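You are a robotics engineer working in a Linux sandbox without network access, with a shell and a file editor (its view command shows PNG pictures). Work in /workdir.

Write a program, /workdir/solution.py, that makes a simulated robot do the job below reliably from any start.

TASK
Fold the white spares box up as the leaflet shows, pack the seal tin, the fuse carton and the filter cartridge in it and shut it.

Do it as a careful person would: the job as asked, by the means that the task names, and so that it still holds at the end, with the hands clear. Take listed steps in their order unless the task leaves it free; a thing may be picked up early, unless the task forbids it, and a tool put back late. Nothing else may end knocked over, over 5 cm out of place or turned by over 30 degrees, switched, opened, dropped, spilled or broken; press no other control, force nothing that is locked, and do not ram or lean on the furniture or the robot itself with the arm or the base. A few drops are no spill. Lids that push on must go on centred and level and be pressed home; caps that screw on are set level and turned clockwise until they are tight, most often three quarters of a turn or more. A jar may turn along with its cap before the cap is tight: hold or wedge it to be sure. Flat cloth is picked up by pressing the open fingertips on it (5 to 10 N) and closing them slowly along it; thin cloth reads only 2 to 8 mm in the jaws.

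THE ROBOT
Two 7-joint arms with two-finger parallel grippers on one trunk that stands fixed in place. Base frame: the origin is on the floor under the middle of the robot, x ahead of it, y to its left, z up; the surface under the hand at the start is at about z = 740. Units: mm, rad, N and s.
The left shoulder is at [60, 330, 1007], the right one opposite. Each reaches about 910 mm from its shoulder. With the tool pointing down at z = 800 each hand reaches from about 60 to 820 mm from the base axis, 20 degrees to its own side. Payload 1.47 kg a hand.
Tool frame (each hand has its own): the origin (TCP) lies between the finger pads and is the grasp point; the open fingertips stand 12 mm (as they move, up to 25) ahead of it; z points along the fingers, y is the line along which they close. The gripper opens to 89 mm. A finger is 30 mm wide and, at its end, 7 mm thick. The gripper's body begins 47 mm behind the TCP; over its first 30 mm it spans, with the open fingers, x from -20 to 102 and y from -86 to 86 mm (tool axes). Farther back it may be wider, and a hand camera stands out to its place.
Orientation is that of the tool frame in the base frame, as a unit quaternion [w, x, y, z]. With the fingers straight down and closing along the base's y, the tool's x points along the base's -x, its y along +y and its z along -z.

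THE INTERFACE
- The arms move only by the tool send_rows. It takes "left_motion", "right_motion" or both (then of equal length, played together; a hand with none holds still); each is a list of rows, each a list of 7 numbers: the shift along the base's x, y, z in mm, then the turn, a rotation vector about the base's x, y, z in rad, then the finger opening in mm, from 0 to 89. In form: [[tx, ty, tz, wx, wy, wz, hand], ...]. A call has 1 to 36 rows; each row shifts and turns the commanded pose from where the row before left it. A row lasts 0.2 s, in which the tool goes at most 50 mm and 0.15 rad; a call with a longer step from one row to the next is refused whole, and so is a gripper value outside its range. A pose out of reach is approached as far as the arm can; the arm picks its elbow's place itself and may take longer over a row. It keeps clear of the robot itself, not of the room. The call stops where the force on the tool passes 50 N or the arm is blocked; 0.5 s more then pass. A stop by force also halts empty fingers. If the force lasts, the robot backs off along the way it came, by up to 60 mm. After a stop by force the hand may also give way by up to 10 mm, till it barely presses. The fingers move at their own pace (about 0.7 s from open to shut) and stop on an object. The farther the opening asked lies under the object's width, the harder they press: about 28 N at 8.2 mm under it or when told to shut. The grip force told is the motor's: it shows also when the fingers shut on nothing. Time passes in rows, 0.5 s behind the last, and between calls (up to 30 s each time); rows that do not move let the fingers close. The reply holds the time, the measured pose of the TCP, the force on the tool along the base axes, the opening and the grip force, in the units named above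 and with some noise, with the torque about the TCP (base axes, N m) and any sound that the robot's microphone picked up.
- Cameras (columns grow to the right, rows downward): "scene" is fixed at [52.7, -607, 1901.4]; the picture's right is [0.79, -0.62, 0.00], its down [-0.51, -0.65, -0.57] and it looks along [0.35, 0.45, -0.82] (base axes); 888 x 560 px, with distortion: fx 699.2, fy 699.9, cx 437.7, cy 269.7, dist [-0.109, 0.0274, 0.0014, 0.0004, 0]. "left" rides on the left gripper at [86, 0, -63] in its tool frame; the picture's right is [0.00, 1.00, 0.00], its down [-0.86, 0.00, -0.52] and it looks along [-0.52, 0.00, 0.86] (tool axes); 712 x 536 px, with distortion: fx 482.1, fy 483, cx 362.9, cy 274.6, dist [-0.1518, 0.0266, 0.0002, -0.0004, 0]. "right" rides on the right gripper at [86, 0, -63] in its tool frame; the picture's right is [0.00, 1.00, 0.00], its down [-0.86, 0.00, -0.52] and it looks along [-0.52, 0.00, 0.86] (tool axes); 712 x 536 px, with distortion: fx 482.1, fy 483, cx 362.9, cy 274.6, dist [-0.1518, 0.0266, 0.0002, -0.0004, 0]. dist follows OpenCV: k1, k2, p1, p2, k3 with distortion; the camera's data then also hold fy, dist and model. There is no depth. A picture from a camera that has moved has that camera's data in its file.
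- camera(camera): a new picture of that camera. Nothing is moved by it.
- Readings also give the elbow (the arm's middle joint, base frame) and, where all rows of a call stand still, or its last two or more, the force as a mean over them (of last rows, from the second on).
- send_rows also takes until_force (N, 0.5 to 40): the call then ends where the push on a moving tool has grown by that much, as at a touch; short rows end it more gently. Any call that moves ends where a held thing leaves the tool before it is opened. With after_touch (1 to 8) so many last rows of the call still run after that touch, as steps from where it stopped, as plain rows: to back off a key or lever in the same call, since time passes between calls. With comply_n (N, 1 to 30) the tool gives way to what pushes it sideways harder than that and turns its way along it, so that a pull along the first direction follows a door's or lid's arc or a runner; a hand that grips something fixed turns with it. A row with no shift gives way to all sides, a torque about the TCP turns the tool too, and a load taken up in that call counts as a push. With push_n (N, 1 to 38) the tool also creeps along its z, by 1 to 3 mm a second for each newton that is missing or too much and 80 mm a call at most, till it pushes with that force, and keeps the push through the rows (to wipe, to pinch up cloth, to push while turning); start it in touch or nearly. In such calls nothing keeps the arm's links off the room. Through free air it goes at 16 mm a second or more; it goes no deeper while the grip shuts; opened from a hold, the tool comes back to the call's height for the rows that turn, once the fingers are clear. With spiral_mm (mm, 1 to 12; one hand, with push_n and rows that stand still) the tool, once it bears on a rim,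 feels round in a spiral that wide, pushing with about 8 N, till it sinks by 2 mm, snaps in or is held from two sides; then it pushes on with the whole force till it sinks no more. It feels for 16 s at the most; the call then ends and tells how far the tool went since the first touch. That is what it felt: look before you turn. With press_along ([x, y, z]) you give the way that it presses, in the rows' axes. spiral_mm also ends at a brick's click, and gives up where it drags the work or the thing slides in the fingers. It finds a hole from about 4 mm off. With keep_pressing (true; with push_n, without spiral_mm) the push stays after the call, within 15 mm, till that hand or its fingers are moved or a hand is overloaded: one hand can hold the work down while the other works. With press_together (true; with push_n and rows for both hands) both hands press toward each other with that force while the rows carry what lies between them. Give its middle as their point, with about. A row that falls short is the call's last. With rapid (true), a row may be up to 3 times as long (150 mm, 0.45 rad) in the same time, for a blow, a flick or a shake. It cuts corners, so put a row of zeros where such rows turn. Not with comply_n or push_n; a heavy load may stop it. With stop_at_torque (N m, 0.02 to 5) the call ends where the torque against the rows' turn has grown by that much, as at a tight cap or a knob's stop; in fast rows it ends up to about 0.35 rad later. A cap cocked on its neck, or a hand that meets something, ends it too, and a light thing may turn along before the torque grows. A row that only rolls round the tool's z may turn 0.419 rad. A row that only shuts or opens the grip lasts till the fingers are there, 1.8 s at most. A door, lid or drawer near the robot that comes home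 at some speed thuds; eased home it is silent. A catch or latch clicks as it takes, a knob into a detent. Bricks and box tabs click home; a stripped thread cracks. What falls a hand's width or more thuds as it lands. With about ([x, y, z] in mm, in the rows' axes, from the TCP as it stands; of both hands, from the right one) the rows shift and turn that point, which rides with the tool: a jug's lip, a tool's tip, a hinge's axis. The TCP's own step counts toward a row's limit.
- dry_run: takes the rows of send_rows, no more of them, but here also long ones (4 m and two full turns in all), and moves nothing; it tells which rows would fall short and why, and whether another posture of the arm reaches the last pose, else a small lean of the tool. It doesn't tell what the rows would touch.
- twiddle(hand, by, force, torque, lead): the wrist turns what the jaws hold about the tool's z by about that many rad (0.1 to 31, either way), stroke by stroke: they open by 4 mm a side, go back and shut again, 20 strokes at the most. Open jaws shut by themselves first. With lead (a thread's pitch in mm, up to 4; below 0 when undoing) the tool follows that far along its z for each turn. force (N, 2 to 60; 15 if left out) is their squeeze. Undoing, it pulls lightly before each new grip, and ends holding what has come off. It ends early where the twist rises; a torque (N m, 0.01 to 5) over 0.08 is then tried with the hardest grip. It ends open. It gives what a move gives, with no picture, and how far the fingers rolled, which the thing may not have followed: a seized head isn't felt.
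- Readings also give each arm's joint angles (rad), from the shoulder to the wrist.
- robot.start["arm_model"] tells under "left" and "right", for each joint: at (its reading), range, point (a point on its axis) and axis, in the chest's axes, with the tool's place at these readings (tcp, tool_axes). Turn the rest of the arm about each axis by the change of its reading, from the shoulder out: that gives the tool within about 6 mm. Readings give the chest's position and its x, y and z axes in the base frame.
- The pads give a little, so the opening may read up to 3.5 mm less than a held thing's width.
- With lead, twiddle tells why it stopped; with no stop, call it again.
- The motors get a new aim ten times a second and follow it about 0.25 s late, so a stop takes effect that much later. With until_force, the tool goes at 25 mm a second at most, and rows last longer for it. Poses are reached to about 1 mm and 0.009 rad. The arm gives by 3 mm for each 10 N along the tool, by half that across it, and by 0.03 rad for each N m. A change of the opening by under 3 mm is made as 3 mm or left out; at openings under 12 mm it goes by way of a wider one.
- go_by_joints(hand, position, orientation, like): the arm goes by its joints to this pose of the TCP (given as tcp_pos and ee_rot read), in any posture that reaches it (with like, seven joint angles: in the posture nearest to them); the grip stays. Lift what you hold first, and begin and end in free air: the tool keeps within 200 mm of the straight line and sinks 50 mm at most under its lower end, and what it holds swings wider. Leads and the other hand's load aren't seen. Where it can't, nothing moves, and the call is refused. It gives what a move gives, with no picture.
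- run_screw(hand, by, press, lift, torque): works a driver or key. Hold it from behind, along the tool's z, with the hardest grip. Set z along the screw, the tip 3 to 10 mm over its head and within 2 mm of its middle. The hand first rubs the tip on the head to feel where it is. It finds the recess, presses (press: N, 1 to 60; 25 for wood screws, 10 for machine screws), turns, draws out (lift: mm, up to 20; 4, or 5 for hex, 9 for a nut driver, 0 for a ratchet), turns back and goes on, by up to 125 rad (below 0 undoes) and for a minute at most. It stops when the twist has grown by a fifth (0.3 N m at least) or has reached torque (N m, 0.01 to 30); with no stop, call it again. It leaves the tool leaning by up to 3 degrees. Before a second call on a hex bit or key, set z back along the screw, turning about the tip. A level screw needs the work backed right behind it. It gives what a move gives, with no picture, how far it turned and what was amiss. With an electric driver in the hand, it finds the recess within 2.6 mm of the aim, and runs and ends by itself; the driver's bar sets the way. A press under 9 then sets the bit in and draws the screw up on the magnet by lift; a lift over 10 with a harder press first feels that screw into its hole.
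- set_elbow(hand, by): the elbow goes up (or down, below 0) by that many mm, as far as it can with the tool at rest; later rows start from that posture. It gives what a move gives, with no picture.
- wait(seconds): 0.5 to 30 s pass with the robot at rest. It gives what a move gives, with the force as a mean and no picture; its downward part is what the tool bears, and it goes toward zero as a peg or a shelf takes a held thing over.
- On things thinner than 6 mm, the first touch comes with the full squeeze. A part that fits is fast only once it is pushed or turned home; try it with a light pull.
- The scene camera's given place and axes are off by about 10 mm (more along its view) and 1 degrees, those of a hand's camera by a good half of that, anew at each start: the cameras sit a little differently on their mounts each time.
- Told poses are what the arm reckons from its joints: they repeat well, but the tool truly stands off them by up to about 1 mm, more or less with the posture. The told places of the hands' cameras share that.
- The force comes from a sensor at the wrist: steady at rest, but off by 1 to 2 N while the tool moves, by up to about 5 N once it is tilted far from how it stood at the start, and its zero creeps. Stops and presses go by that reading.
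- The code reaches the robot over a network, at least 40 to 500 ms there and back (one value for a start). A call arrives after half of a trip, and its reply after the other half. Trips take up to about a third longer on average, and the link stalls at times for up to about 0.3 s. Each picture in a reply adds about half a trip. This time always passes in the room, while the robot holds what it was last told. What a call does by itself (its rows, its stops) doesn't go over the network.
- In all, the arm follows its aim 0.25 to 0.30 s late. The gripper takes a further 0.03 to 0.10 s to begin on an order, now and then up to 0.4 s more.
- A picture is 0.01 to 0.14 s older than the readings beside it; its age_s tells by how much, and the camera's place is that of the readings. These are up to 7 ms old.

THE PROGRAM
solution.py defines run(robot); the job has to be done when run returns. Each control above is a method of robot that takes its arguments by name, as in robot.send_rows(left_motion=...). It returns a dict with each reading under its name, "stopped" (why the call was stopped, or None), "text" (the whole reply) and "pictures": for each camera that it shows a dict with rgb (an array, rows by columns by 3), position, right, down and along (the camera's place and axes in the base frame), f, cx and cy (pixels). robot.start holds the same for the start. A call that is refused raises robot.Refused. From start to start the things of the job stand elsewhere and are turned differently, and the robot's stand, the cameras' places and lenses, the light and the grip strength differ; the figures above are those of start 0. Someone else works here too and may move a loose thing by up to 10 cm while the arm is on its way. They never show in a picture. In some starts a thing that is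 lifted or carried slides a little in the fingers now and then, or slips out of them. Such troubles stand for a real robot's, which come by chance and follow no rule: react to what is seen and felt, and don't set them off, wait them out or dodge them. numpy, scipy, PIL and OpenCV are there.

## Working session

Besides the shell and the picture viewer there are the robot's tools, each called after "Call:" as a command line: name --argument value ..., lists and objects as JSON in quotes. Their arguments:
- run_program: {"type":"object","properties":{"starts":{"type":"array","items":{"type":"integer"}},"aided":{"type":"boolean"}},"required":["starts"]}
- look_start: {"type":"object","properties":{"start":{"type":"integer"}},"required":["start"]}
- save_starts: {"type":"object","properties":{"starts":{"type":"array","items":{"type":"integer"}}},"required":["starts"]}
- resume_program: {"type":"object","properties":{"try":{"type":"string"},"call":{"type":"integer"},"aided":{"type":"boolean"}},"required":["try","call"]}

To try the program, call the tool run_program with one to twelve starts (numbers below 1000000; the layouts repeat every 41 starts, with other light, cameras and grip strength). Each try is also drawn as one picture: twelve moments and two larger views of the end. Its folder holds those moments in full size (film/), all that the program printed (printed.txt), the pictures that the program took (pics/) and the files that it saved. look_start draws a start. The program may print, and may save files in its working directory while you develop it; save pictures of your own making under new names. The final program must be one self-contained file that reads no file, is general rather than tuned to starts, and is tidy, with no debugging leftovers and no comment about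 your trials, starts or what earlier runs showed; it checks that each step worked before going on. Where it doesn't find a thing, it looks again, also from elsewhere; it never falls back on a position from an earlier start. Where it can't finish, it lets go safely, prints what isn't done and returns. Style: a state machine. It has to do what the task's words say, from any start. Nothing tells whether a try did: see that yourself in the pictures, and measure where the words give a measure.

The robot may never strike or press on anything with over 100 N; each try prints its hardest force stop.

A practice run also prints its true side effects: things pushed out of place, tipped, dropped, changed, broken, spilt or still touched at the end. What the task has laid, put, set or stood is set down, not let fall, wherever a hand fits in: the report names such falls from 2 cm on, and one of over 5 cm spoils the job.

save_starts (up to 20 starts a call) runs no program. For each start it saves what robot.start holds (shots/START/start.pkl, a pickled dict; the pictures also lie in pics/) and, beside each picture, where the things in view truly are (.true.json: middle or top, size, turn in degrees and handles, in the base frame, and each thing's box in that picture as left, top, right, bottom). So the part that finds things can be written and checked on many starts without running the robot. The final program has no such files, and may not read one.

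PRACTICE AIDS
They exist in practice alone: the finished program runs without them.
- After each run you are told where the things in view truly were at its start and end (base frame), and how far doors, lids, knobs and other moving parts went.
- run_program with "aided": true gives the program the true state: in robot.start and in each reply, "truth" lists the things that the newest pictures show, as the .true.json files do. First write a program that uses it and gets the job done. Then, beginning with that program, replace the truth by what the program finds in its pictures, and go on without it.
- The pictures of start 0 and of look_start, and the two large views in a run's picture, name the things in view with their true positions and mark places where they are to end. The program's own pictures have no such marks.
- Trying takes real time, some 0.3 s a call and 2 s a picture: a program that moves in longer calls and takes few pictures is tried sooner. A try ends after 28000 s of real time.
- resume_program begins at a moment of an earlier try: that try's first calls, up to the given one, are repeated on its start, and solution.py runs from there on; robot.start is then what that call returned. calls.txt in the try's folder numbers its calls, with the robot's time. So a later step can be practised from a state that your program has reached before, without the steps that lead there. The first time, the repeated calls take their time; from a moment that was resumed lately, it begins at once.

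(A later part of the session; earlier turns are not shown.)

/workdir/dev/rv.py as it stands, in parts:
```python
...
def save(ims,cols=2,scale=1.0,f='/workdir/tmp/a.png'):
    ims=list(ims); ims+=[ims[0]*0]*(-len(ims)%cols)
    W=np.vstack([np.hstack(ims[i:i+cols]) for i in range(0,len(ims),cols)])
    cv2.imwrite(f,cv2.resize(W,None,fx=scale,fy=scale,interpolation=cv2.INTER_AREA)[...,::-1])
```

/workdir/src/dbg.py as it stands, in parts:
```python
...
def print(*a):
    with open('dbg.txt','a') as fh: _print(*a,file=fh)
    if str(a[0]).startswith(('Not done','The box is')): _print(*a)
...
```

Call:
run_program --starts '[2050,2053,2054,2055,2056,2057,2058,2059,2060,2061,2062,2063]' --aided false

```text
start 2050: the program ran to its end; ended at 606 s after 305 calls; force stops 0; side effects: none; picture: runs/122_start2050/film.png
truly, at the start (base frame, mm): white spares box middle [449.0, 150.0, 741.0], turned -84.0 degrees; seal tin middle [550.0, -46.0, 750.0], turned 47.0 degrees; white spares box inside top [450.0, 151.0, 743.0], turned -84.0 degrees; fuse carton middle [438.0, -118.0, 750.0], turned -50.0 degrees; filter cartridge middle [510.0, -211.0, 750.0], turned -146.0 degrees; white spares box back wall middle [540.0, 160.0, 741.0], turned to -0.0 degrees (shut 90.0, open 0.0); white spares box left back ear middle [529.0, 266.0, 741.0], turned to 0.0 degrees (shut 90.0, open 0.0); white spares box lid middle [627.0, 169.0, 741.0], turned to -0.0 degrees (shut 90.0, open 0.0); white spares box left lid wing middle [620.0, 265.0, 741.0], turned to 0.0 degrees (shut 90.0, open 0.0); white spares box right back ear middle [551.0, 53.0, 741.0], turned to 0.0 degrees (shut 90.0, open 0.0); white spares box left side middle [438.0, 257.0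, 741.0], turned to -0.0 degrees (shut 90.0, open 0.0); white spares box right lid wing middle [640.0, 74.0, 741.0], turned to 0.0 degrees (shut 90.0, open 0.0); white spares box right side middle [460.0, 44.0, 741.0], turned to -0.0 degrees (shut 90.0, open 0.0); white spares box lid flap middle [709.0, 177.0, 741.0], turned to 0.0 degrees (shut 90.0, open 0.0); white spares box front wall middle [357.0, 141.0, 741.0], turned to -0.0 degrees (shut 90.0, open 0.0); white spares box left front ear middle [346.0, 247.0, 741.0], turned to -0.0 degrees (shut 90.0, open 0.0)
truly, at the end (base frame, mm): white spares box middle [466.0, 20.0, 741.0], turned 0.0 degrees; worn seal middle [422.0, 388.0, 745.0], turned 90.0 degrees; grease tub middle [232.0, -520.0, 764.0], turned -90.0 degrees; care caddy middle [412.0, -645.0, 750.0], turned -90.0 degrees; oil bottle middle [232.0, -668.0, 785.0], turned -90.0 degrees
truly, parts that move: white spares box back wall turns from 90 (shut) to 0 (open) degrees: -0 at the start, -0.4 to 90.5 on the way, 87.5 at the end; white spares box left back ear turns from 90 (shut) to 0 (open) degrees: 0 at the start, -28.4 to 162 on the way, 89.4 at the end; white spares box lid turns from 90 (shut) to 0 (open) degrees: -0 at the start, -0.1 to 92.6 on the way, 92.5 at the end; white spares box left lid wing turns from 90 (shut) to 0 (open) degrees: 0 at the start, 0 to 172 on the way, 97.5 at the end; white spares box right back ear turns from 90 (shut) to 0 (open) degrees: 0 at the start, -19.7 to 164.2 on the way, 89.4 at the end; white spares box left side turns from 90 (shut) to 0 (open) degrees: -0 at the start, -0 to 147.7 on the way, 89.3 at the end; white spares box right lid wing turns from 90 (shut) to 0 (open) degrees: 0 at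 the start, 0 to 172 on the way, 97.6 at the end; white spares box right side turns from 90 (shut) to 0 (open) degrees: -0 at the start, -0 to 144.2 on the way, 89.6 at the end
The box is folded, packed and shut.

start 2053: the program ran to its end; ended at 845 s after 439 calls; force stops 1, the hardest at 50 N; side effects: none; picture: runs/122_start2053/film.png
truly, at the start (base frame, mm): white spares box middle [635.0, 233.0, 741.0], turned 113.0 degrees; seal tin middle [485.0, -15.0, 750.0], turned -65.0 degrees; white spares box inside top [633.0, 233.0, 743.0], turned 113.0 degrees; fuse carton middle [530.0, -113.0, 750.0], turned -30.0 degrees; filter cartridge middle [660.0, -119.0, 750.0], turned -80.0 degrees; white spares box right lid wing middle [430.0, 251.0, 741.0], turned to 0.0 degrees (shut 90.0, open 0.0); white spares box lid middle [470.0, 164.0, 741.0], turned to -0.0 degrees (shut 90.0, open 0.0); white spares box lid flap middle [394.0, 132.0, 741.0], turned to 0.0 degrees (shut 90.0, open 0.0); white spares box right back ear middle [509.0, 297.0, 741.0], turned to 0.0 degrees (shut 90.0, open 0.0); white spares box back wall middle [550.0, 198.0, 741.0], turned to -0.0 degrees (shut 90.0, open 0.0); white spares box left lid wing middle [504.0, 74.0, 741.0], turned to 0.0 degrees (shut 90.0, open 0.0); white spares box left back ear middle [592.0, 99.0, 741.0], turned to 0.0 degrees (shut 90.0, open 0.0); white spares box right side middle [593.0, 332.0, 741.0], turned to -0.0 degrees (shut 90.0, open 0.0); worn seal middle [522.0, 438.0, 745.0], turned 90.0 degrees; white spares box left side middle [676.0, 135.0, 741.0], turned to -0.0 degrees (shut 90.0, open 0.0); worn seal middle [612.0, 438.0, 745.0], turned 90.0 degrees
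truly, at the end (base frame, mm): grease tub middle [332.0, -470.0, 764.0], turned -90.0 degrees; oil bottle middle [332.0, -618.0, 785.0], turned -90.0 degrees; care caddy middle [512.0, -595.0, 750.0], turned -90.0 degrees
truly, parts that move: white spares box right lid wing turns from 90 (shut) to 0 (open) degrees: 0 at the start, 0 to 172 on the way, 98.1 at the end; white spares box lid turns from 90 (shut) to 0 (open) degrees: -0 at the start, -0.2 to 92.6 on the way, 92.5 at the end; white spares box lid flap turns from 90 (shut) to 0 (open) degrees: 0 at the start, 0 to 101 on the way, 87.1 at the end; white spares box right back ear turns from 90 (shut) to 0 (open) degrees: 0 at the start, -22.1 to 163.7 on the way, 89.5 at the end; white spares box back wall turns from 90 (shut) to 0 (open) degrees: -0 at the start, -0.5 to 90.5 on the way, 87.5 at the end; white spares box left lid wing turns from 90 (shut) to 0 (open) degrees: 0 at the start, 0 to 172 on the way, 97 at the end; white spares box left back ear turns from 90 (shut) to 0 (open) degrees: 0 at the start, -25 to 163.5 on the way, 89.5 at the end; white spares box right side turns from 90 (shut) to 0 (open) degrees: -0 at the start, -0.1 to 145.2 on the way, 90.6 at the end
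Trouble in inspect_tray: the box is not where it was left
Trouble in drag: the arm stopped in row 25 (left hand): the force on the tool passed its limit at 50 N (the readings are from after the stop); the commanded pose is now the measured one
The box is folded, packed and shut.

start 2054: the program ran to its end; ended at 703 s after 346 calls; force stops 0; side effects: none; picture: runs/122_start2054/film.png
truly, at the start (base frame, mm): white spares box middle [507.0, 108.0, 741.0], turned -108.0 degrees; seal tin middle [595.0, -245.0, 750.0], turned -118.0 degrees; white spares box inside top [508.0, 108.0, 743.0], turned -108.0 degrees; fuse carton middle [344.0, -96.0, 750.0], turned 85.0 degrees; filter cartridge middle [460.0, -141.0, 750.0], turned -129.0 degrees; white spares box front wall middle [419.0, 137.0, 741.0], turned to -0.0 degrees (shut 90.0, open 0.0); white spares box wall top middle [391.0, 146.0, 741.0], turned to -0.0 degrees (shut 90.0, open 0.0); white spares box inner wall middle [364.0, 155.0, 741.0], turned to -0.0 degrees (shut 90.0, open 0.0); white spares box right front ear middle [385.0, 35.0, 741.0], turned to -0.0 degrees (shut 90.0, open 0.0); white spares box left front ear middle [452.0, 239.0, 741.0], turned to -0.0 degrees (shut 90.0, open 0.0); white spares box right side middle [473.0, 6.0, 741.0], turned to -0.0 degrees (shut 90.0, open 0.0); white spares box left side middle [540.0, 210.0, 741.0], turned to -0.0 degrees (shut 90.0, open 0.0); white spares box back wall middle [594.0, 80.0, 741.0], turned to -0.0 degrees (shut 90.0, open 0.0); white spares box right back ear middle [561.0, -22.0, 741.0], turned to 0.0 degrees (shut 90.0, open 0.0); white spares box left back ear middle [627.0, 182.0, 741.0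], turned to 0.0 degrees (shut 90.0, open 0.0); worn seal middle [472.0, 338.0, 745.0], turned 90.0 degrees
truly, at the end (base frame, mm): white spares box middle [468.0, -18.0, 741.0], turned 0.0 degrees; worn seal middle [472.0, 338.0, 745.0], turned 90.0 degrees; grease tub middle [282.0, -570.0, 764.0], turned -90.0 degrees; care caddy middle [462.0, -695.0, 750.0], turned -90.0 degrees
truly, parts that move: white spares box front wall turns from 90 (shut) to 0 (open) degrees: -0 at the start, -0.1 to 90.5 on the way, 89.4 at the end; white spares box wall top turns from 90 (shut) to 0 (open) degrees: -0 at the start, -0 to 97.9 on the way, 91.4 at the end; white spares box inner wall turns from 90 (shut) to 0 (open) degrees: -0 at the start, -0 to 110 on the way, 87.8 at the end; white spares box right front ear turns from 90 (shut) to 0 (open) degrees: -0 at the start, -24.3 to 153.4 on the way, 89.6 at the end; white spares box left front ear turns from 90 (shut) to 0 (open) degrees: -0 at the start, -29.2 to 154.3 on the way, 89.6 at the end; white spares box right side turns from 90 (shut) to 0 (open) degrees: -0 at the start, -0.1 to 146 on the way, 90.7 at the end; white spares box left side turns from 90 (shut) to 0 (open) degrees: -0 at the start, -0 to 147.5 on the way, 89.9 at the end; white spares box back wall turns from 90 (shut) to 0 (open) degrees: -0 at the start, -0.6 to 90.5 on the way, 87.6 at the end
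The box is folded, packed and shut.

start 2055: the program ran to its end; ended at 594 s after 332 calls; force stops 0; side effects: none; picture: runs/122_start2055/film.png
truly, at the start (base frame, mm): white spares box middle [455.0, 99.0, 741.0], turned -98.0 degrees; seal tin middle [652.0, -258.0, 750.0], turned 94.0 degrees; white spares box inside top [457.0, 99.0, 743.0], turned -98.0 degrees; fuse carton middle [421.0, -93.0, 750.0], turned 115.0 degrees; filter cartridge middle [389.0, -227.0, 750.0], turned 43.0 degrees; white spares box front wall middle [364.0, 111.0, 741.0], turned to -0.0 degrees (shut 90.0, open 0.0); white spares box left side middle [470.0, 205.0, 741.0], turned to -0.0 degrees (shut 90.0, open 0.0); white spares box back wall middle [547.0, 87.0, 741.0], turned to -0.0 degrees (shut 90.0, open 0.0); white spares box wall top middle [335.0, 115.0, 741.0], turned to -0.0 degrees (shut 90.0, open 0.0); white spares box left front ear middle [378.0, 217.0, 741.0], turned to -0.0 degrees (shut 90.0, open 0.0); white spares box right side middle [441.0, -7.0, 741.0], turned to -0.0 degrees (shut 90.0, open 0.0); white spares box left back ear middle [561.0, 193.0, 741.0], turned to 0.0 degrees (shut 90.0, open 0.0); white spares box inner wall middle [307.0, 119.0, 741.0], turned to -0.0 degrees (shut 90.0, open 0.0); white spares box right front ear middle [349.0, 5.0, 741.0], turned to -0.0 degrees (shut 90.0, open 0.0); white spares box right back ear middle [532.0, -19.0, 741.0], turned to 0.0 degrees (shut 90.0, open 0.0); white spares box lid middle [633.0, 75.0, 741.0], turned to -0.0 degrees (shut 90.0, open 0.0)
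truly, at the end (base frame, mm): white spares box middle [466.0, -21.0, 741.0], turned 0.0 degrees; knurled piston nut middle [542.0, 463.0, 872.0], turned -90.0 degrees; follower plate middle [542.0, 463.0, 858.0], turned 90.0 degrees; new seal middle [542.0, 463.0, 847.0], turned 90.0 degrees; guide ring middle [542.0, 463.0, 834.0], turned 90.0 degrees; new seal middle [542.0, 463.0, 820.0], turned 90.0 degrees; worn seal middle [472.0, 338.0, 745.0], turned 90.0 degrees; grease tub middle [282.0, -570.0, 764.0], turned -90.0 degrees; worn seal middle [562.0, 338.0, 745.0], turned 90.0 degrees; scrap tray middle [542.0, 603.0, 754.0], turned -90.0 degrees; care caddy middle [462.0, -695.0, 750.0], turned -90.0 degrees
truly, parts that move: white spares box front wall turns from 90 (shut) to 0 (open) degrees: -0 at the start, -0.1 to 90.5 on the way, 89.4 at the end; white spares box left side turns from 90 (shut) to 0 (open) degrees: -0 at the start, -0 to 146.2 on the way, 89.5 at the end; white spares box back wall turns from 90 (shut) to 0 (open) degrees: -0 at the start, -0.4 to 90.5 on the way, 87.5 at the end; white spares box wall top turns from 90 (shut) to 0 (open) degrees: -0 at the start, -0 to 98.4 on the way, 91.7 at the end; white spares box left front ear turns from 90 (shut) to 0 (open) degrees: -0 at the start, -25.3 to 153.2 on the way, 89.6 at the end; white spares box right side turns from 90 (shut) to 0 (open) degrees: -0 at the start, -0 to 144.3 on the way, 89.7 at the end; white spares box left back ear turns from 90 (shut) to 0 (open) degrees: 0 at the start, -25.3 to 161.9 on the way, 89.4 at the end; white spares box inner wall turns from 90 (shut) to 0 (open) degrees: -0 at the start, -0 to 110 on the way, 87.5 at the end
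Trouble in inspect_lid: it found no way there; nothing moved
The box is folded, packed and shut.

start 2056: the program ran to its end; ended at 643 s after 323 calls; force stops 0; side effects: none; picture: runs/122_start2056/film.png
truly, at the start (base frame, mm): white spares box middle [564.0, 133.0, 741.0], turned -105.0 degrees; seal tin middle [361.0, -179.0, 750.0], turned 114.0 degrees; white spares box inside top [566.0, 132.0, 743.0], turned -105.0 degrees; fuse carton middle [483.0, -184.0, 750.0], turned -169.0 degrees; filter cartridge middle [531.0, -260.0, 750.0], turned 1.0 degrees; white spares box wall top middle [447.0, 163.0, 741.0], turned to -0.0 degrees (shut 90.0, open 0.0); white spares box front wall middle [475.0, 156.0, 741.0], turned to -0.0 degrees (shut 90.0, open 0.0); white spares box inner wall middle [419.0, 171.0, 741.0], turned to -0.0 degrees (shut 90.0, open 0.0); white spares box left front ear middle [501.0, 260.0, 741.0], turned to -0.0 degrees (shut 90.0, open 0.0); knurled piston nut middle [542.0, 463.0, 872.0], turned -90.0 degrees; worn seal middle [472.0, 338.0, 745.0], turned 90.0 degrees; follower plate middle [542.0, 463.0, 858.0], turned 90.0 degrees; white spares box left side middle [591.0, 236.0, 741.0], turned to -0.0 degrees (shut 90.0, open 0.0); white spares box right front ear middle [447.0, 53.0, 741.0], turned to -0.0 degrees (shut 90.0, open 0.0); new seal middle [542.0, 463.0, 847.0], turned 90.0 degrees; worn seal middle [562.0, 338.0, 745.0], turned 90.0 degrees
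truly, at the end (base frame, mm): white spares box middle [465.0, -20.0, 741.0], turned 0.0 degrees; knurled piston nut middle [542.0, 463.0, 872.0], turned -90.0 degrees; follower plate middle [542.0, 463.0, 858.0], turned 90.0 degrees; new seal middle [542.0, 463.0, 847.0], turned 90.0 degrees; guide ring middle [542.0, 463.0, 834.0], turned 90.0 degrees; new seal middle [542.0, 463.0, 820.0], turned 90.0 degrees; worn seal middle [472.0, 338.0, 745.0], turned 90.0 degrees; grease tub middle [282.0, -570.0, 764.0], turned -90.0 degrees; worn seal middle [562.0, 338.0, 745.0], turned 90.0 degrees; scrap tray middle [542.0, 603.0, 754.0], turned -90.0 degrees; care caddy middle [462.0, -695.0, 750.0], turned -90.0 degrees
truly, parts that move: white spares box wall top turns from 90 (shut) to 0 (open) degrees: -0 at the start, -0 to 96.7 on the way, 90 at the end; white spares box front wall turns from 90 (shut) to 0 (open) degrees: -0 at the start, -0.1 to 90.5 on the way, 89.4 at the end; white spares box inner wall turns from 90 (shut) to 0 (open) degrees: -0 at the start, -0 to 108.9 on the way, 89.3 at the end; white spares box left front ear turns from 90 (shut) to 0 (open) degrees: -0 at the start, -26.6 to 154.6 on the way, 89.6 at the end; white spares box left side turns from 90 (shut) to 0 (open) degrees: -0 at the start, -0 to 146.7 on the way, 89.3 at the end; white spares box right front ear turns from 90 (shut) to 0 (open) degrees: -0 at the start, -21.2 to 155 on the way, 89.6 at the end; white spares box right side turns from 90 (shut) to 0 (open) degrees: -0 at the start, -0.1 to 144.7 on the way, 89.9 at the end; white spares box back wall turns from 90 (shut) to 0 (open) degrees: -0 at the start, -0.5 to 90.5 on the way, 87.5 at the end
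The box is folded, packed and shut.

start 2057: the program ran to its end; ended at 648 s after 316 calls; force stops 0; side effects: none; picture: runs/122_start2057/film.png
truly, at the start (base frame, mm): white spares box middle [473.0, 129.0, 741.0], turned -83.0 degrees; seal tin middle [398.0, -76.0, 750.0], turned -81.0 degrees; white spares box inside top [475.0, 129.0, 743.0], turned -83.0 degrees; fuse carton middle [490.0, -64.0, 750.0], turned 64.0 degrees; filter cartridge middle [483.0, -192.0, 750.0], turned 33.0 degrees; box leaflet middle [788.0, -235.0, 873.0], turned -95.0 degrees; white spares box right back ear middle [577.0, 34.0, 741.0], turned to 0.0 degrees (shut 90.0, open 0.0); white spares box left side middle [460.0, 236.0, 741.0], turned to -0.0 degrees (shut 90.0, open 0.0); white spares box right side middle [486.0, 23.0, 741.0], turned to -0.0 degrees (shut 90.0, open 0.0); white spares box left front ear middle [368.0, 224.0, 741.0], turned to -0.0 degrees (shut 90.0, open 0.0); white spares box front wall middle [381.0, 118.0, 741.0], turned to -0.0 degrees (shut 90.0, open 0.0); white spares box wall top middle [353.0, 114.0, 741.0], turned to -0.0 degrees (shut 90.0, open 0.0); white spares box inner wall middle [324.0, 111.0, 741.0], turned to -0.0 degrees (shut 90.0, open 0.0); white spares box right lid wing middle [665.0, 56.0, 741.0], turned to 0.0 degrees (shut 90.0, open 0.0); white spares box left back ear middle [551.0, 247.0, 741.0], turned to 0.0 degrees (shut 90.0, open 0.0); white spares box back wall middle [564.0, 140.0, 741.0], turned to -0.0 degrees (shut 90.0, open 0.0)
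truly, at the end (base frame, mm): white spares box middle [468.0, 20.0, 741.0], turned 3.0 degrees; knurled piston nut middle [542.0, 513.0, 872.0], turned -90.0 degrees; follower plate middle [542.0, 513.0, 858.0], turned 90.0 degrees; new seal middle [542.0, 513.0, 847.0], turned 90.0 degrees; guide ring middle [542.0, 513.0, 834.0], turned 90.0 degrees; new seal middle [542.0, 513.0, 820.0], turned 90.0 degrees; grease tub middle [282.0, -520.0, 764.0], turned -90.0 degrees; worn seal middle [472.0, 388.0, 745.0], turned 90.0 degrees; worn seal middle [562.0, 388.0, 745.0], turned 90.0 degrees; care caddy middle [462.0, -645.0, 750.0], turned -90.0 degrees; oil bottle middle [282.0, -668.0, 785.0], turned -90.0 degrees
truly, parts that move: white spares box right back ear turns from 90 (shut) to 0 (open) degrees: 0 at the start, -25.4 to 163.6 on the way, 89.4 at the end; white spares box left side turns from 90 (shut) to 0 (open) degrees: -0 at the start, -0 to 145 on the way, 89.8 at the end; white spares box right side turns from 90 (shut) to 0 (open) degrees: -0 at the start, -0.1 to 146.3 on the way, 89.7 at the end; white spares box left front ear turns from 90 (shut) to 0 (open) degrees: -0 at the start, -21.8 to 153.2 on the way, 89.6 at the end; white spares box front wall turns from 90 (shut) to 0 (open) degrees: -0 at the start, -0.1 to 90.6 on the way, 89.4 at the end; white spares box wall top turns from 90 (shut) to 0 (open) degrees: -0 at the start, -0 to 97.5 on the way, 89.7 at the end; white spares box inner wall turns from 90 (shut) to 0 (open) degrees: -0 at the start, -0 to 109.2 on the way, 89.6 at the end; white spares box right lid wing turns from 90 (shut) to 0 (open) degrees: 0 at the start, 0 to 172 on the way, 98.2 at the end
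The box is folded, packed and shut.

start 2058: the program ran to its end; ended at 727 s after 374 calls; force stops 0; side effects: none; picture: runs/122_start2058/film.png
truly, at the start (base frame, mm): white spares box middle [552.0, 152.0, 741.0], turned -106.0 degrees; seal tin middle [343.0, 33.0, 750.0], turned 160.0 degrees; white spares box inside top [553.0, 152.0, 743.0], turned -106.0 degrees; fuse carton middle [537.0, -150.0, 750.0], turned -18.0 degrees; filter cartridge middle [439.0, -26.0, 750.0], turned 116.0 degrees; white spares box left front ear middle [492.0, 281.0, 741.0], turned to -0.0 degrees (shut 90.0, open 0.0); white spares box wall top middle [435.0, 185.0, 741.0], turned to -0.0 degrees (shut 90.0, open 0.0); white spares box inner wall middle [408.0, 193.0, 741.0], turned to -0.0 degrees (shut 90.0, open 0.0); white spares box front wall middle [463.0, 177.0, 741.0], turned to -0.0 degrees (shut 90.0, open 0.0); worn seal middle [422.0, 388.0, 745.0], turned 90.0 degrees; worn seal middle [512.0, 388.0, 745.0], turned 90.0 degrees; white spares box left side middle [581.0, 256.0, 741.0], turned to -0.0 degrees (shut 90.0, open 0.0); new seal middle [492.0, 513.0, 847.0], turned 90.0 degrees; guide ring middle [492.0, 513.0, 834.0], turned 90.0 degrees; new seal middle [492.0, 513.0, 820.0], turned 90.0 degrees; white spares box right front ear middle [434.0, 75.0, 741.0], turned to -0.0 degrees (shut 90.0, open 0.0)
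truly, at the end (base frame, mm): white spares box middle [457.0, 23.0, 741.0], turned 0.0 degrees; grease tub middle [232.0, -520.0, 764.0], turned -90.0 degrees; care caddy middle [412.0, -645.0, 750.0], turned -90.0 degrees; oil bottle middle [232.0, -668.0, 785.0], turned -90.0 degrees
truly, parts that move: white spares box left front ear turns from 90 (shut) to 0 (open) degrees: -0 at the start, -26 to 153.1 on the way, 89.6 at the end; white spares box wall top turns from 90 (shut) to 0 (open) degrees: -0 at the start, -0 to 98 on the way, 90.6 at the end; white spares box inner wall turns from 90 (shut) to 0 (open) degrees: -0 at the start, -0 to 109.9 on the way, 88.6 at the end; white spares box front wall turns from 90 (shut) to 0 (open) degrees: -0 at the start, -0.1 to 90.5 on the way, 89.4 at the end; white spares box left side turns from 90 (shut) to 0 (open) degrees: -0 at the start, -0 to 146.5 on the way, 89.3 at the end; white spares box right front ear turns from 90 (shut) to 0 (open) degrees: -0 at the start, -23.3 to 156.9 on the way, 89.6 at the end; white spares box left back ear turns from 90 (shut) to 0 (open) degrees: 0 at the start, -26 to 162.5 on the way, 89.4 at the end; white spares box right side turns from 90 (shut) to 0 (open) degrees: -0 at the start, -0.1 to 145.6 on the way, 89.8 at the end
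The box is folded, packed and shut.

start 2059: the program ran to its end; ended at 615 s after 344 calls; force stops 0; side effects: none; picture: runs/122_start2059/film.png
truly, at the start (base frame, mm): white spares box middle [577.0, -41.0, 741.0], turned -44.0 degrees; seal tin middle [455.0, -256.0, 750.0], turned -28.0 degrees; white spares box inside top [578.0, -40.0, 743.0], turned -44.0 degrees; fuse carton middle [724.0, -211.0, 750.0], turned -118.0 degrees; filter cartridge middle [690.0, -294.0, 750.0], turned 34.0 degrees; white spares box left front ear middle [436.0, -32.0, 741.0], turned to -0.0 degrees (shut 90.0, open 0.0); white spares box left side middle [500.0, 34.0, 741.0], turned to -0.0 degrees (shut 90.0, open 0.0); white spares box left back ear middle [565.0, 99.0, 741.0], turned to 0.0 degrees (shut 90.0, open 0.0); white spares box front wall middle [512.0, -107.0, 741.0], turned to -0.0 degrees (shut 90.0, open 0.0); white spares box wall top middle [492.0, -128.0, 741.0], turned to -0.0 degrees (shut 90.0, open 0.0); white spares box inner wall middle [472.0, -148.0, 741.0], turned to -0.0 degrees (shut 90.0, open 0.0); white spares box back wall middle [642.0, 25.0, 741.0], turned to -0.0 degrees (shut 90.0, open 0.0); white spares box left lid wing middle [636.0, 156.0, 741.0], turned to 0.0 degrees (shut 90.0, open 0.0); white spares box right front ear middle [589.0, -182.0, 741.0], turned to -0.0 degrees (shut 90.0, open 0.0); worn seal middle [522.0, 288.0, 745.0], turned 90.0 degrees; white spares box right side middle [653.0, -116.0, 741.0], turned to -0.0 degrees (shut 90.0, open 0.0)
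truly, at the end (base frame, mm): white spares box middle [505.0, -68.0, 741.0], turned 0.0 degrees; white spares box inside top [505.0, -66.0, 743.0], turned 0.0 degrees; knurled piston nut middle [592.0, 413.0, 872.0], turned -90.0 degrees; follower plate middle [592.0, 413.0, 858.0], turned 90.0 degrees; new seal middle [592.0, 413.0, 847.0], turned 90.0 degrees; guide ring middle [592.0, 413.0, 834.0], turned 90.0 degrees; new seal middle [592.0, 413.0, 820.0], turned 90.0 degrees; grease tub middle [332.0, -620.0, 764.0], turned -90.0 degrees; worn seal middle [522.0, 288.0, 745.0], turned 90.0 degrees; scrap tray middle [592.0, 553.0, 754.0], turned -90.0 degrees; white spares box wall top middle [505.0, -131.0, 793.0], turned to 85.2 degrees (shut 90.0, open 0.0)
truly, parts that move: white spares box left front ear turns from 90 (shut) to 0 (open) degrees: -0 at the start, -23.6 to 155.7 on the way, 89.6 at the end; white spares box left side turns from 90 (shut) to 0 (open) degrees: -0 at the start, -0.1 to 145.7 on the way, 89.2 at the end; white spares box left back ear turns from 90 (shut) to 0 (open) degrees: 0 at the start, -23.6 to 163.1 on the way, 89.5 at the end; white spares box front wall turns from 90 (shut) to 0 (open) degrees: -0 at the start, -0.1 to 90.7 on the way, 89.5 at the end; white spares box wall top turns from 90 (shut) to 0 (open) degrees: -0 at the start, -0 to 88.4 on the way, 85.2 at the end; white spares box inner wall turns from 90 (shut) to 0 (open) degrees: -0 at the start, -0 to 128.9 on the way, 95.2 at the end; white spares box back wall turns from 90 (shut) to 0 (open) degrees: -0 at the start, -0.7 to 90.5 on the way, 87.5 at the end; white spares box left lid wing turns from 90 (shut) to 0 (open) degrees: 0 at the start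, 0 to 172 on the way, 97.6 at the end
The box is folded, packed and shut.

start 2060: the program ran to its end; ended at 714 s after 346 calls; force stops 0; side effects: none; picture: runs/122_start2060/film.png
truly, at the start (base frame, mm): white spares box middle [529.0, 168.0, 741.0], turned -106.0 degrees; seal tin middle [564.0, -178.0, 750.0], turned 144.0 degrees; white spares box inside top [530.0, 168.0, 743.0], turned -106.0 degrees; fuse carton middle [544.0, -95.0, 750.0], turned -138.0 degrees; filter cartridge middle [660.0, -138.0, 750.0], turned 131.0 degrees; white spares box wall top middle [412.0, 201.0, 741.0], turned to -0.0 degrees (shut 90.0, open 0.0); white spares box front wall middle [440.0, 193.0, 741.0], turned to -0.0 degrees (shut 90.0, open 0.0); white spares box inner wall middle [385.0, 209.0, 741.0], turned to -0.0 degrees (shut 90.0, open 0.0); white spares box right front ear middle [410.0, 90.0, 741.0], turned to -0.0 degrees (shut 90.0, open 0.0); white spares box left front ear middle [469.0, 296.0, 741.0], turned to -0.0 degrees (shut 90.0, open 0.0); white spares box right side middle [499.0, 65.0, 741.0], turned to -0.0 degrees (shut 90.0, open 0.0); white spares box left side middle [558.0, 271.0, 741.0], turned to -0.0 degrees (shut 90.0, open 0.0); worn seal middle [472.0, 388.0, 745.0], turned 90.0 degrees; white spares box back wall middle [617.0, 143.0, 741.0], turned to -0.0 degrees (shut 90.0, open 0.0); white spares box right back ear middle [588.0, 40.0, 741.0], turned to 0.0 degrees (shut 90.0, open 0.0); white spares box left back ear middle [646.0, 246.0, 741.0], turned to 0.0 degrees (shut 90.0, open 0.0)
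truly, at the end (base frame, mm): white spares box middle [465.0, 22.0, 741.0], turned 1.0 degrees; knurled piston nut middle [542.0, 513.0, 872.0], turned -90.0 degrees; follower plate middle [542.0, 513.0, 858.0], turned 90.0 degrees; new seal middle [542.0, 513.0, 847.0], turned 90.0 degrees; guide ring middle [542.0, 513.0, 834.0], turned 90.0 degrees; new seal middle [542.0, 513.0, 820.0], turned 90.0 degrees; grease tub middle [282.0, -520.0, 764.0], turned -90.0 degrees; worn seal middle [472.0, 388.0, 745.0], turned 90.0 degrees; worn seal middle [562.0, 388.0, 745.0], turned 90.0 degrees; care caddy middle [462.0, -645.0, 750.0], turned -90.0 degrees; oil bottle middle [282.0, -668.0, 785.0], turned -90.0 degrees
truly, parts that move: white spares box wall top turns from 90 (shut) to 0 (open) degrees: -0 at the start, -0 to 90.9 on the way, 88.8 at the end; white spares box front wall turns from 90 (shut) to 0 (open) degrees: -0 at the start, -0.1 to 90.5 on the way, 89.4 at the end; white spares box inner wall turns from 90 (shut) to 0 (open) degrees: -0 at the start, -0 to 110.4 on the way, 90.4 at the end; white spares box right front ear turns from 90 (shut) to 0 (open) degrees: -0 at the start, -22.5 to 154.5 on the way, 89.6 at the end; white spares box left front ear turns from 90 (shut) to 0 (open) degrees: -0 at the start, -24.2 to 154.2 on the way, 89.6 at the end; white spares box right side turns from 90 (shut) to 0 (open) degrees: -0 at the start, -0.1 to 145.3 on the way, 89.5 at the end; white spares box left side turns from 90 (shut) to 0 (open) degrees: -0 at the start, -0 to 145.9 on the way, 89.6 at the end; white spares box back wall turns from 90 (shut) to 0 (open) degrees: -0 at the start, -0.6 to 90.5 on the way, 87.5 at the end
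The box is folded, packed and shut.

start 2061: the program ran to its end; ended at 631 s after 337 calls; force stops 0; side effects: none; picture: runs/122_start2061/film.png
truly, at the start (base frame, mm): white spares box middle [446.0, 20.0, 741.0], turned -85.0 degrees; seal tin middle [605.0, -186.0, 750.0], turned -36.0 degrees; white spares box inside top [447.0, 20.0, 743.0], turned -85.0 degrees; fuse carton middle [450.0, -268.0, 750.0], turned -65.0 degrees; filter cartridge middle [529.0, -254.0, 750.0], turned 173.0 degrees; white spares box left front ear middle [344.0, 119.0, 741.0], turned to -0.0 degrees (shut 90.0, open 0.0); white spares box front wall middle [354.0, 12.0, 741.0], turned to -0.0 degrees (shut 90.0, open 0.0); white spares box left side middle [437.0, 127.0, 741.0], turned to -0.0 degrees (shut 90.0, open 0.0); white spares box wall top middle [325.0, 10.0, 741.0], turned to -0.0 degrees (shut 90.0, open 0.0); white spares box inner wall middle [297.0, 7.0, 741.0], turned to -0.0 degrees (shut 90.0, open 0.0); white spares box left back ear middle [528.0, 135.0, 741.0], turned to 0.0 degrees (shut 90.0, open 0.0); white spares box back wall middle [538.0, 28.0, 741.0], turned to -0.0 degrees (shut 90.0, open 0.0); white spares box right front ear middle [363.0, -94.0, 741.0], turned to -0.0 degrees (shut 90.0, open 0.0); white spares box right side middle [455.0, -87.0, 741.0], turned to -0.0 degrees (shut 90.0, open 0.0); white spares box right back ear middle [546.0, -79.0, 741.0], turned to 0.0 degrees (shut 90.0, open 0.0); white spares box left lid wing middle [619.0, 131.0, 741.0], turned to 0.0 degrees (shut 90.0, open 0.0)
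truly, at the end (base frame, mm): white spares box middle [508.0, -66.0, 741.0], turned 1.0 degrees; white spares box inside top [508.0, -64.0, 743.0], turned 1.0 degrees; knurled piston nut middle [592.0, 413.0, 872.0], turned -90.0 degrees; follower plate middle [592.0, 413.0, 858.0], turned 90.0 degrees; grease tub middle [332.0, -620.0, 764.0], turned -90.0 degrees
truly, parts that move: white spares box left front ear turns from 90 (shut) to 0 (open) degrees: -0 at the start, -23.6 to 155.6 on the way, 89.6 at the end; white spares box front wall turns from 90 (shut) to 0 (open) degrees: -0 at the start, -0.1 to 90.5 on the way, 89.4 at the end; white spares box left side turns from 90 (shut) to 0 (open) degrees: -0 at the start, -0.1 to 145.7 on the way, 89.4 at the end; white spares box wall top turns from 90 (shut) to 0 (open) degrees: -0 at the start, -0 to 97.8 on the way, 91.4 at the end; white spares box inner wall turns from 90 (shut) to 0 (open) degrees: -0 at the start, -0.3 to 110.2 on the way, 87.8 at the end; white spares box left back ear turns from 90 (shut) to 0 (open) degrees: 0 at the start, -23.6 to 163.6 on the way, 89.4 at the end; white spares box back wall turns from 90 (shut) to 0 (open) degrees: -0 at the start, -0.4 to 90.5 on the way, 87.6 at the end; white spares box right front ear turns from 90 (shut) to 0 (open) degrees: -0 at the start, -24.9 to 153.3 on the way, 89.6 at the end
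The box is folded, packed and shut.

start 2062: the program ran to its end; ended at 638 s after 343 calls; force stops 0; side effects: none; picture: runs/122_start2062/film.png
truly, at the start (base frame, mm): white spares box middle [483.0, 100.0, 741.0], turned -107.0 degrees; seal tin middle [299.0, -30.0, 750.0], turned -173.0 degrees; white spares box inside top [484.0, 99.0, 743.0], turned -107.0 degrees; fuse carton middle [394.0, -212.0, 750.0], turned -146.0 degrees; filter cartridge middle [386.0, -126.0, 750.0], turned 119.0 degrees; white spares box front wall middle [394.0, 127.0, 741.0], turned to -0.0 degrees (shut 90.0, open 0.0); white spares box wall top middle [367.0, 136.0, 741.0], turned to -0.0 degrees (shut 90.0, open 0.0); white spares box left front ear middle [426.0, 229.0, 741.0], turned to -0.0 degrees (shut 90.0, open 0.0); white spares box left side middle [515.0, 202.0, 741.0], turned to -0.0 degrees (shut 90.0, open 0.0); white spares box inner wall middle [340.0, 144.0, 741.0], turned to -0.0 degrees (shut 90.0, open 0.0); white spares box right front ear middle [362.0, 25.0, 741.0], turned to -0.0 degrees (shut 90.0, open 0.0); white spares box right side middle [450.0, -3.0, 741.0], turned to -0.0 degrees (shut 90.0, open 0.0); white spares box back wall middle [571.0, 72.0, 741.0], turned to -0.0 degrees (shut 90.0, open 0.0); white spares box left back ear middle [602.0, 174.0, 741.0], turned to 0.0 degrees (shut 90.0, open 0.0); worn seal middle [462.0, 338.0, 745.0], turned 90.0 degrees; worn seal middle [372.0, 338.0, 745.0], turned 90.0 degrees
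truly, at the end (base frame, mm): white spares box middle [446.0, -17.0, 741.0], turned 0.0 degrees; knurled piston nut middle [442.0, 463.0, 872.0], turned -90.0 degrees; follower plate middle [442.0, 463.0, 858.0], turned 90.0 degrees; new seal middle [442.0, 463.0, 847.0], turned 90.0 degrees; guide ring middle [442.0, 463.0, 834.0], turned 90.0 degrees; new seal middle [442.0, 463.0, 820.0], turned 90.0 degrees; worn seal middle [462.0, 338.0, 745.0], turned 90.0 degrees; scrap tray middle [442.0, 603.0, 754.0], turned -90.0 degrees; grease tub middle [182.0, -570.0, 764.0], turned -90.0 degrees; care caddy middle [362.0, -695.0, 750.0], turned -90.0 degrees; box leaflet middle [700.0, -293.0, 873.0], turned -91.0 degrees
truly, parts that move: white spares box front wall turns from 90 (shut) to 0 (open) degrees: -0 at the start, -0.1 to 90.5 on the way, 89.4 at the end; white spares box wall top turns from 90 (shut) to 0 (open) degrees: -0 at the start, -0 to 94.3 on the way, 91.3 at the end; white spares box left front ear turns from 90 (shut) to 0 (open) degrees: -0 at the start, -24.3 to 154.5 on the way, 89.6 at the end; white spares box left side turns from 90 (shut) to 0 (open) degrees: -0 at the start, -0 to 145.9 on the way, 89.4 at the end; white spares box inner wall turns from 90 (shut) to 0 (open) degrees: -0 at the start, -0 to 110.5 on the way, 87.9 at the end; white spares box right front ear turns from 90 (shut) to 0 (open) degrees: -0 at the start, -27 to 152.8 on the way, 89.6 at the end; white spares box right side turns from 90 (shut) to 0 (open) degrees: -0 at the start, -0 to 146.9 on the way, 89.4 at the end; white spares box back wall turns from 90 (shut) to 0 (open) degrees: -0 at the start, -1 to 90.5 on the way, 87.5 at the end
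The box is folded, packed and shut.

start 2063: the program ran to its end; ended at 652 s after 349 calls; force stops 0; side effects: none; picture: runs/122_start2063/film.png
truly, at the start (base frame, mm): white spares box middle [384.0, -74.0, 741.0], turned -61.0 degrees; seal tin middle [591.0, -199.0, 750.0], turned -12.0 degrees; white spares box inside top [385.0, -73.0, 743.0], turned -61.0 degrees; fuse carton middle [484.0, -237.0, 750.0], turned 165.0 degrees; filter cartridge middle [428.0, -306.0, 750.0], turned -173.0 degrees; white spares box lid middle [541.0, 13.0, 741.0], turned to -0.0 degrees (shut 90.0, open 0.0); white spares box back wall middle [465.0, -29.0, 741.0], turned to -0.0 degrees (shut 90.0, open 0.0); white spares box left lid wing middle [497.0, 98.0, 741.0], turned to 0.0 degrees (shut 90.0, open 0.0); white spares box left back ear middle [412.0, 64.0, 741.0], turned to 0.0 degrees (shut 90.0, open 0.0); white spares box right lid wing middle [590.0, -70.0, 741.0], turned to 0.0 degrees (shut 90.0, open 0.0); white spares box lid flap middle [613.0, 53.0, 741.0], turned to 0.0 degrees (shut 90.0, open 0.0); white spares box right back ear middle [516.0, -123.0, 741.0], turned to 0.0 degrees (shut 90.0, open 0.0); white spares box left side middle [332.0, 20.0, 741.0], turned to -0.0 degrees (shut 90.0, open 0.0); white spares box right side middle [436.0, -168.0, 741.0], turned to -0.0 degrees (shut 90.0, open 0.0); care caddy middle [412.0, -745.0, 750.0], turned -90.0 degrees; white spares box front wall middle [303.0, -119.0, 741.0], turned to -0.0 degrees (shut 90.0, open 0.0)
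truly, at the end (base frame, mm): white spares box middle [469.0, -69.0, 741.0], turned 0.0 degrees; white spares box inside top [469.0, -68.0, 743.0], turned 0.0 degrees; grease tub middle [232.0, -620.0, 764.0], turned -90.0 degrees; white spares box wall top middle [468.0, -133.0, 793.0], turned to 86.6 degrees (shut 90.0, open 0.0)
truly, parts that move: white spares box lid turns from 90 (shut) to 0 (open) degrees: -0 at the start, -0.1 to 92.4 on the way, 92.4 at the end; white spares box back wall turns from 90 (shut) to 0 (open) degrees: -0 at the start, -0.7 to 90.5 on the way, 87.5 at the end; white spares box left lid wing turns from 90 (shut) to 0 (open) degrees: 0 at the start, 0 to 172 on the way, 97.2 at the end; white spares box left back ear turns from 90 (shut) to 0 (open) degrees: 0 at the start, -24 to 163.6 on the way, 89.5 at the end; white spares box right lid wing turns from 90 (shut) to 0 (open) degrees: 0 at the start, 0 to 172 on the way, 97.8 at the end; white spares box lid flap turns from 90 (shut) to 0 (open) degrees: 0 at the start, 0 to 103.9 on the way, 86.8 at the end; white spares box right back ear turns from 90 (shut) to 0 (open) degrees: 0 at the start, -26.1 to 163.7 on the way, 89.5 at the end; white spares box left side turns from 90 (shut) to 0 (open) degrees: -0 at the start, -0.1 to 145.8 on the way, 89.2 at the end
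The box is folded, packed and shut.
```

```bash
cd /workdir; md5sum solution.py; ls runs | grep '^122' ; ls runs/122_start2050; ls runs/122_start2050/film; wc -l solution.py
```

```text
78030cc7491722ab365567d46fe6a278  solution.py
122_start2050
122_start2053
122_start2054
122_start2055
122_start2056
122_start2057
122_start2058
122_start2059
122_start2060
122_start2061
122_start2062
122_start2063
calls.txt
film
film.png
pics
printed.txt
solution.py
00_0s.png
01_29s.png
02_55s.png
03_86s.png
04_112s.png
05_145s.png
06_187s.png
07_236s.png
08_299s.png
09_399s.png
10_494s.png
11_606s.png
1700 solution.py
```

```bash
cd /workdir; python -c "
from PIL import Image
import glob
fs=sorted(glob.glob('runs/122_start*/film.png'))
im=Image.open(fs[0]); print(im.size)
W,H=im.size
out=Image.new('RGB',(640*3,(H-600)*4))
for i,f in enumerate(fs):
    out.paste(Image.open(f).crop((0,600,640,H)),((i%3)*640,(i//3)*(H-600)))
out.save('/tmp/m122.png'); print(out.size)
"
```

```text
(1280, 1000)
(1920, 1600)
```

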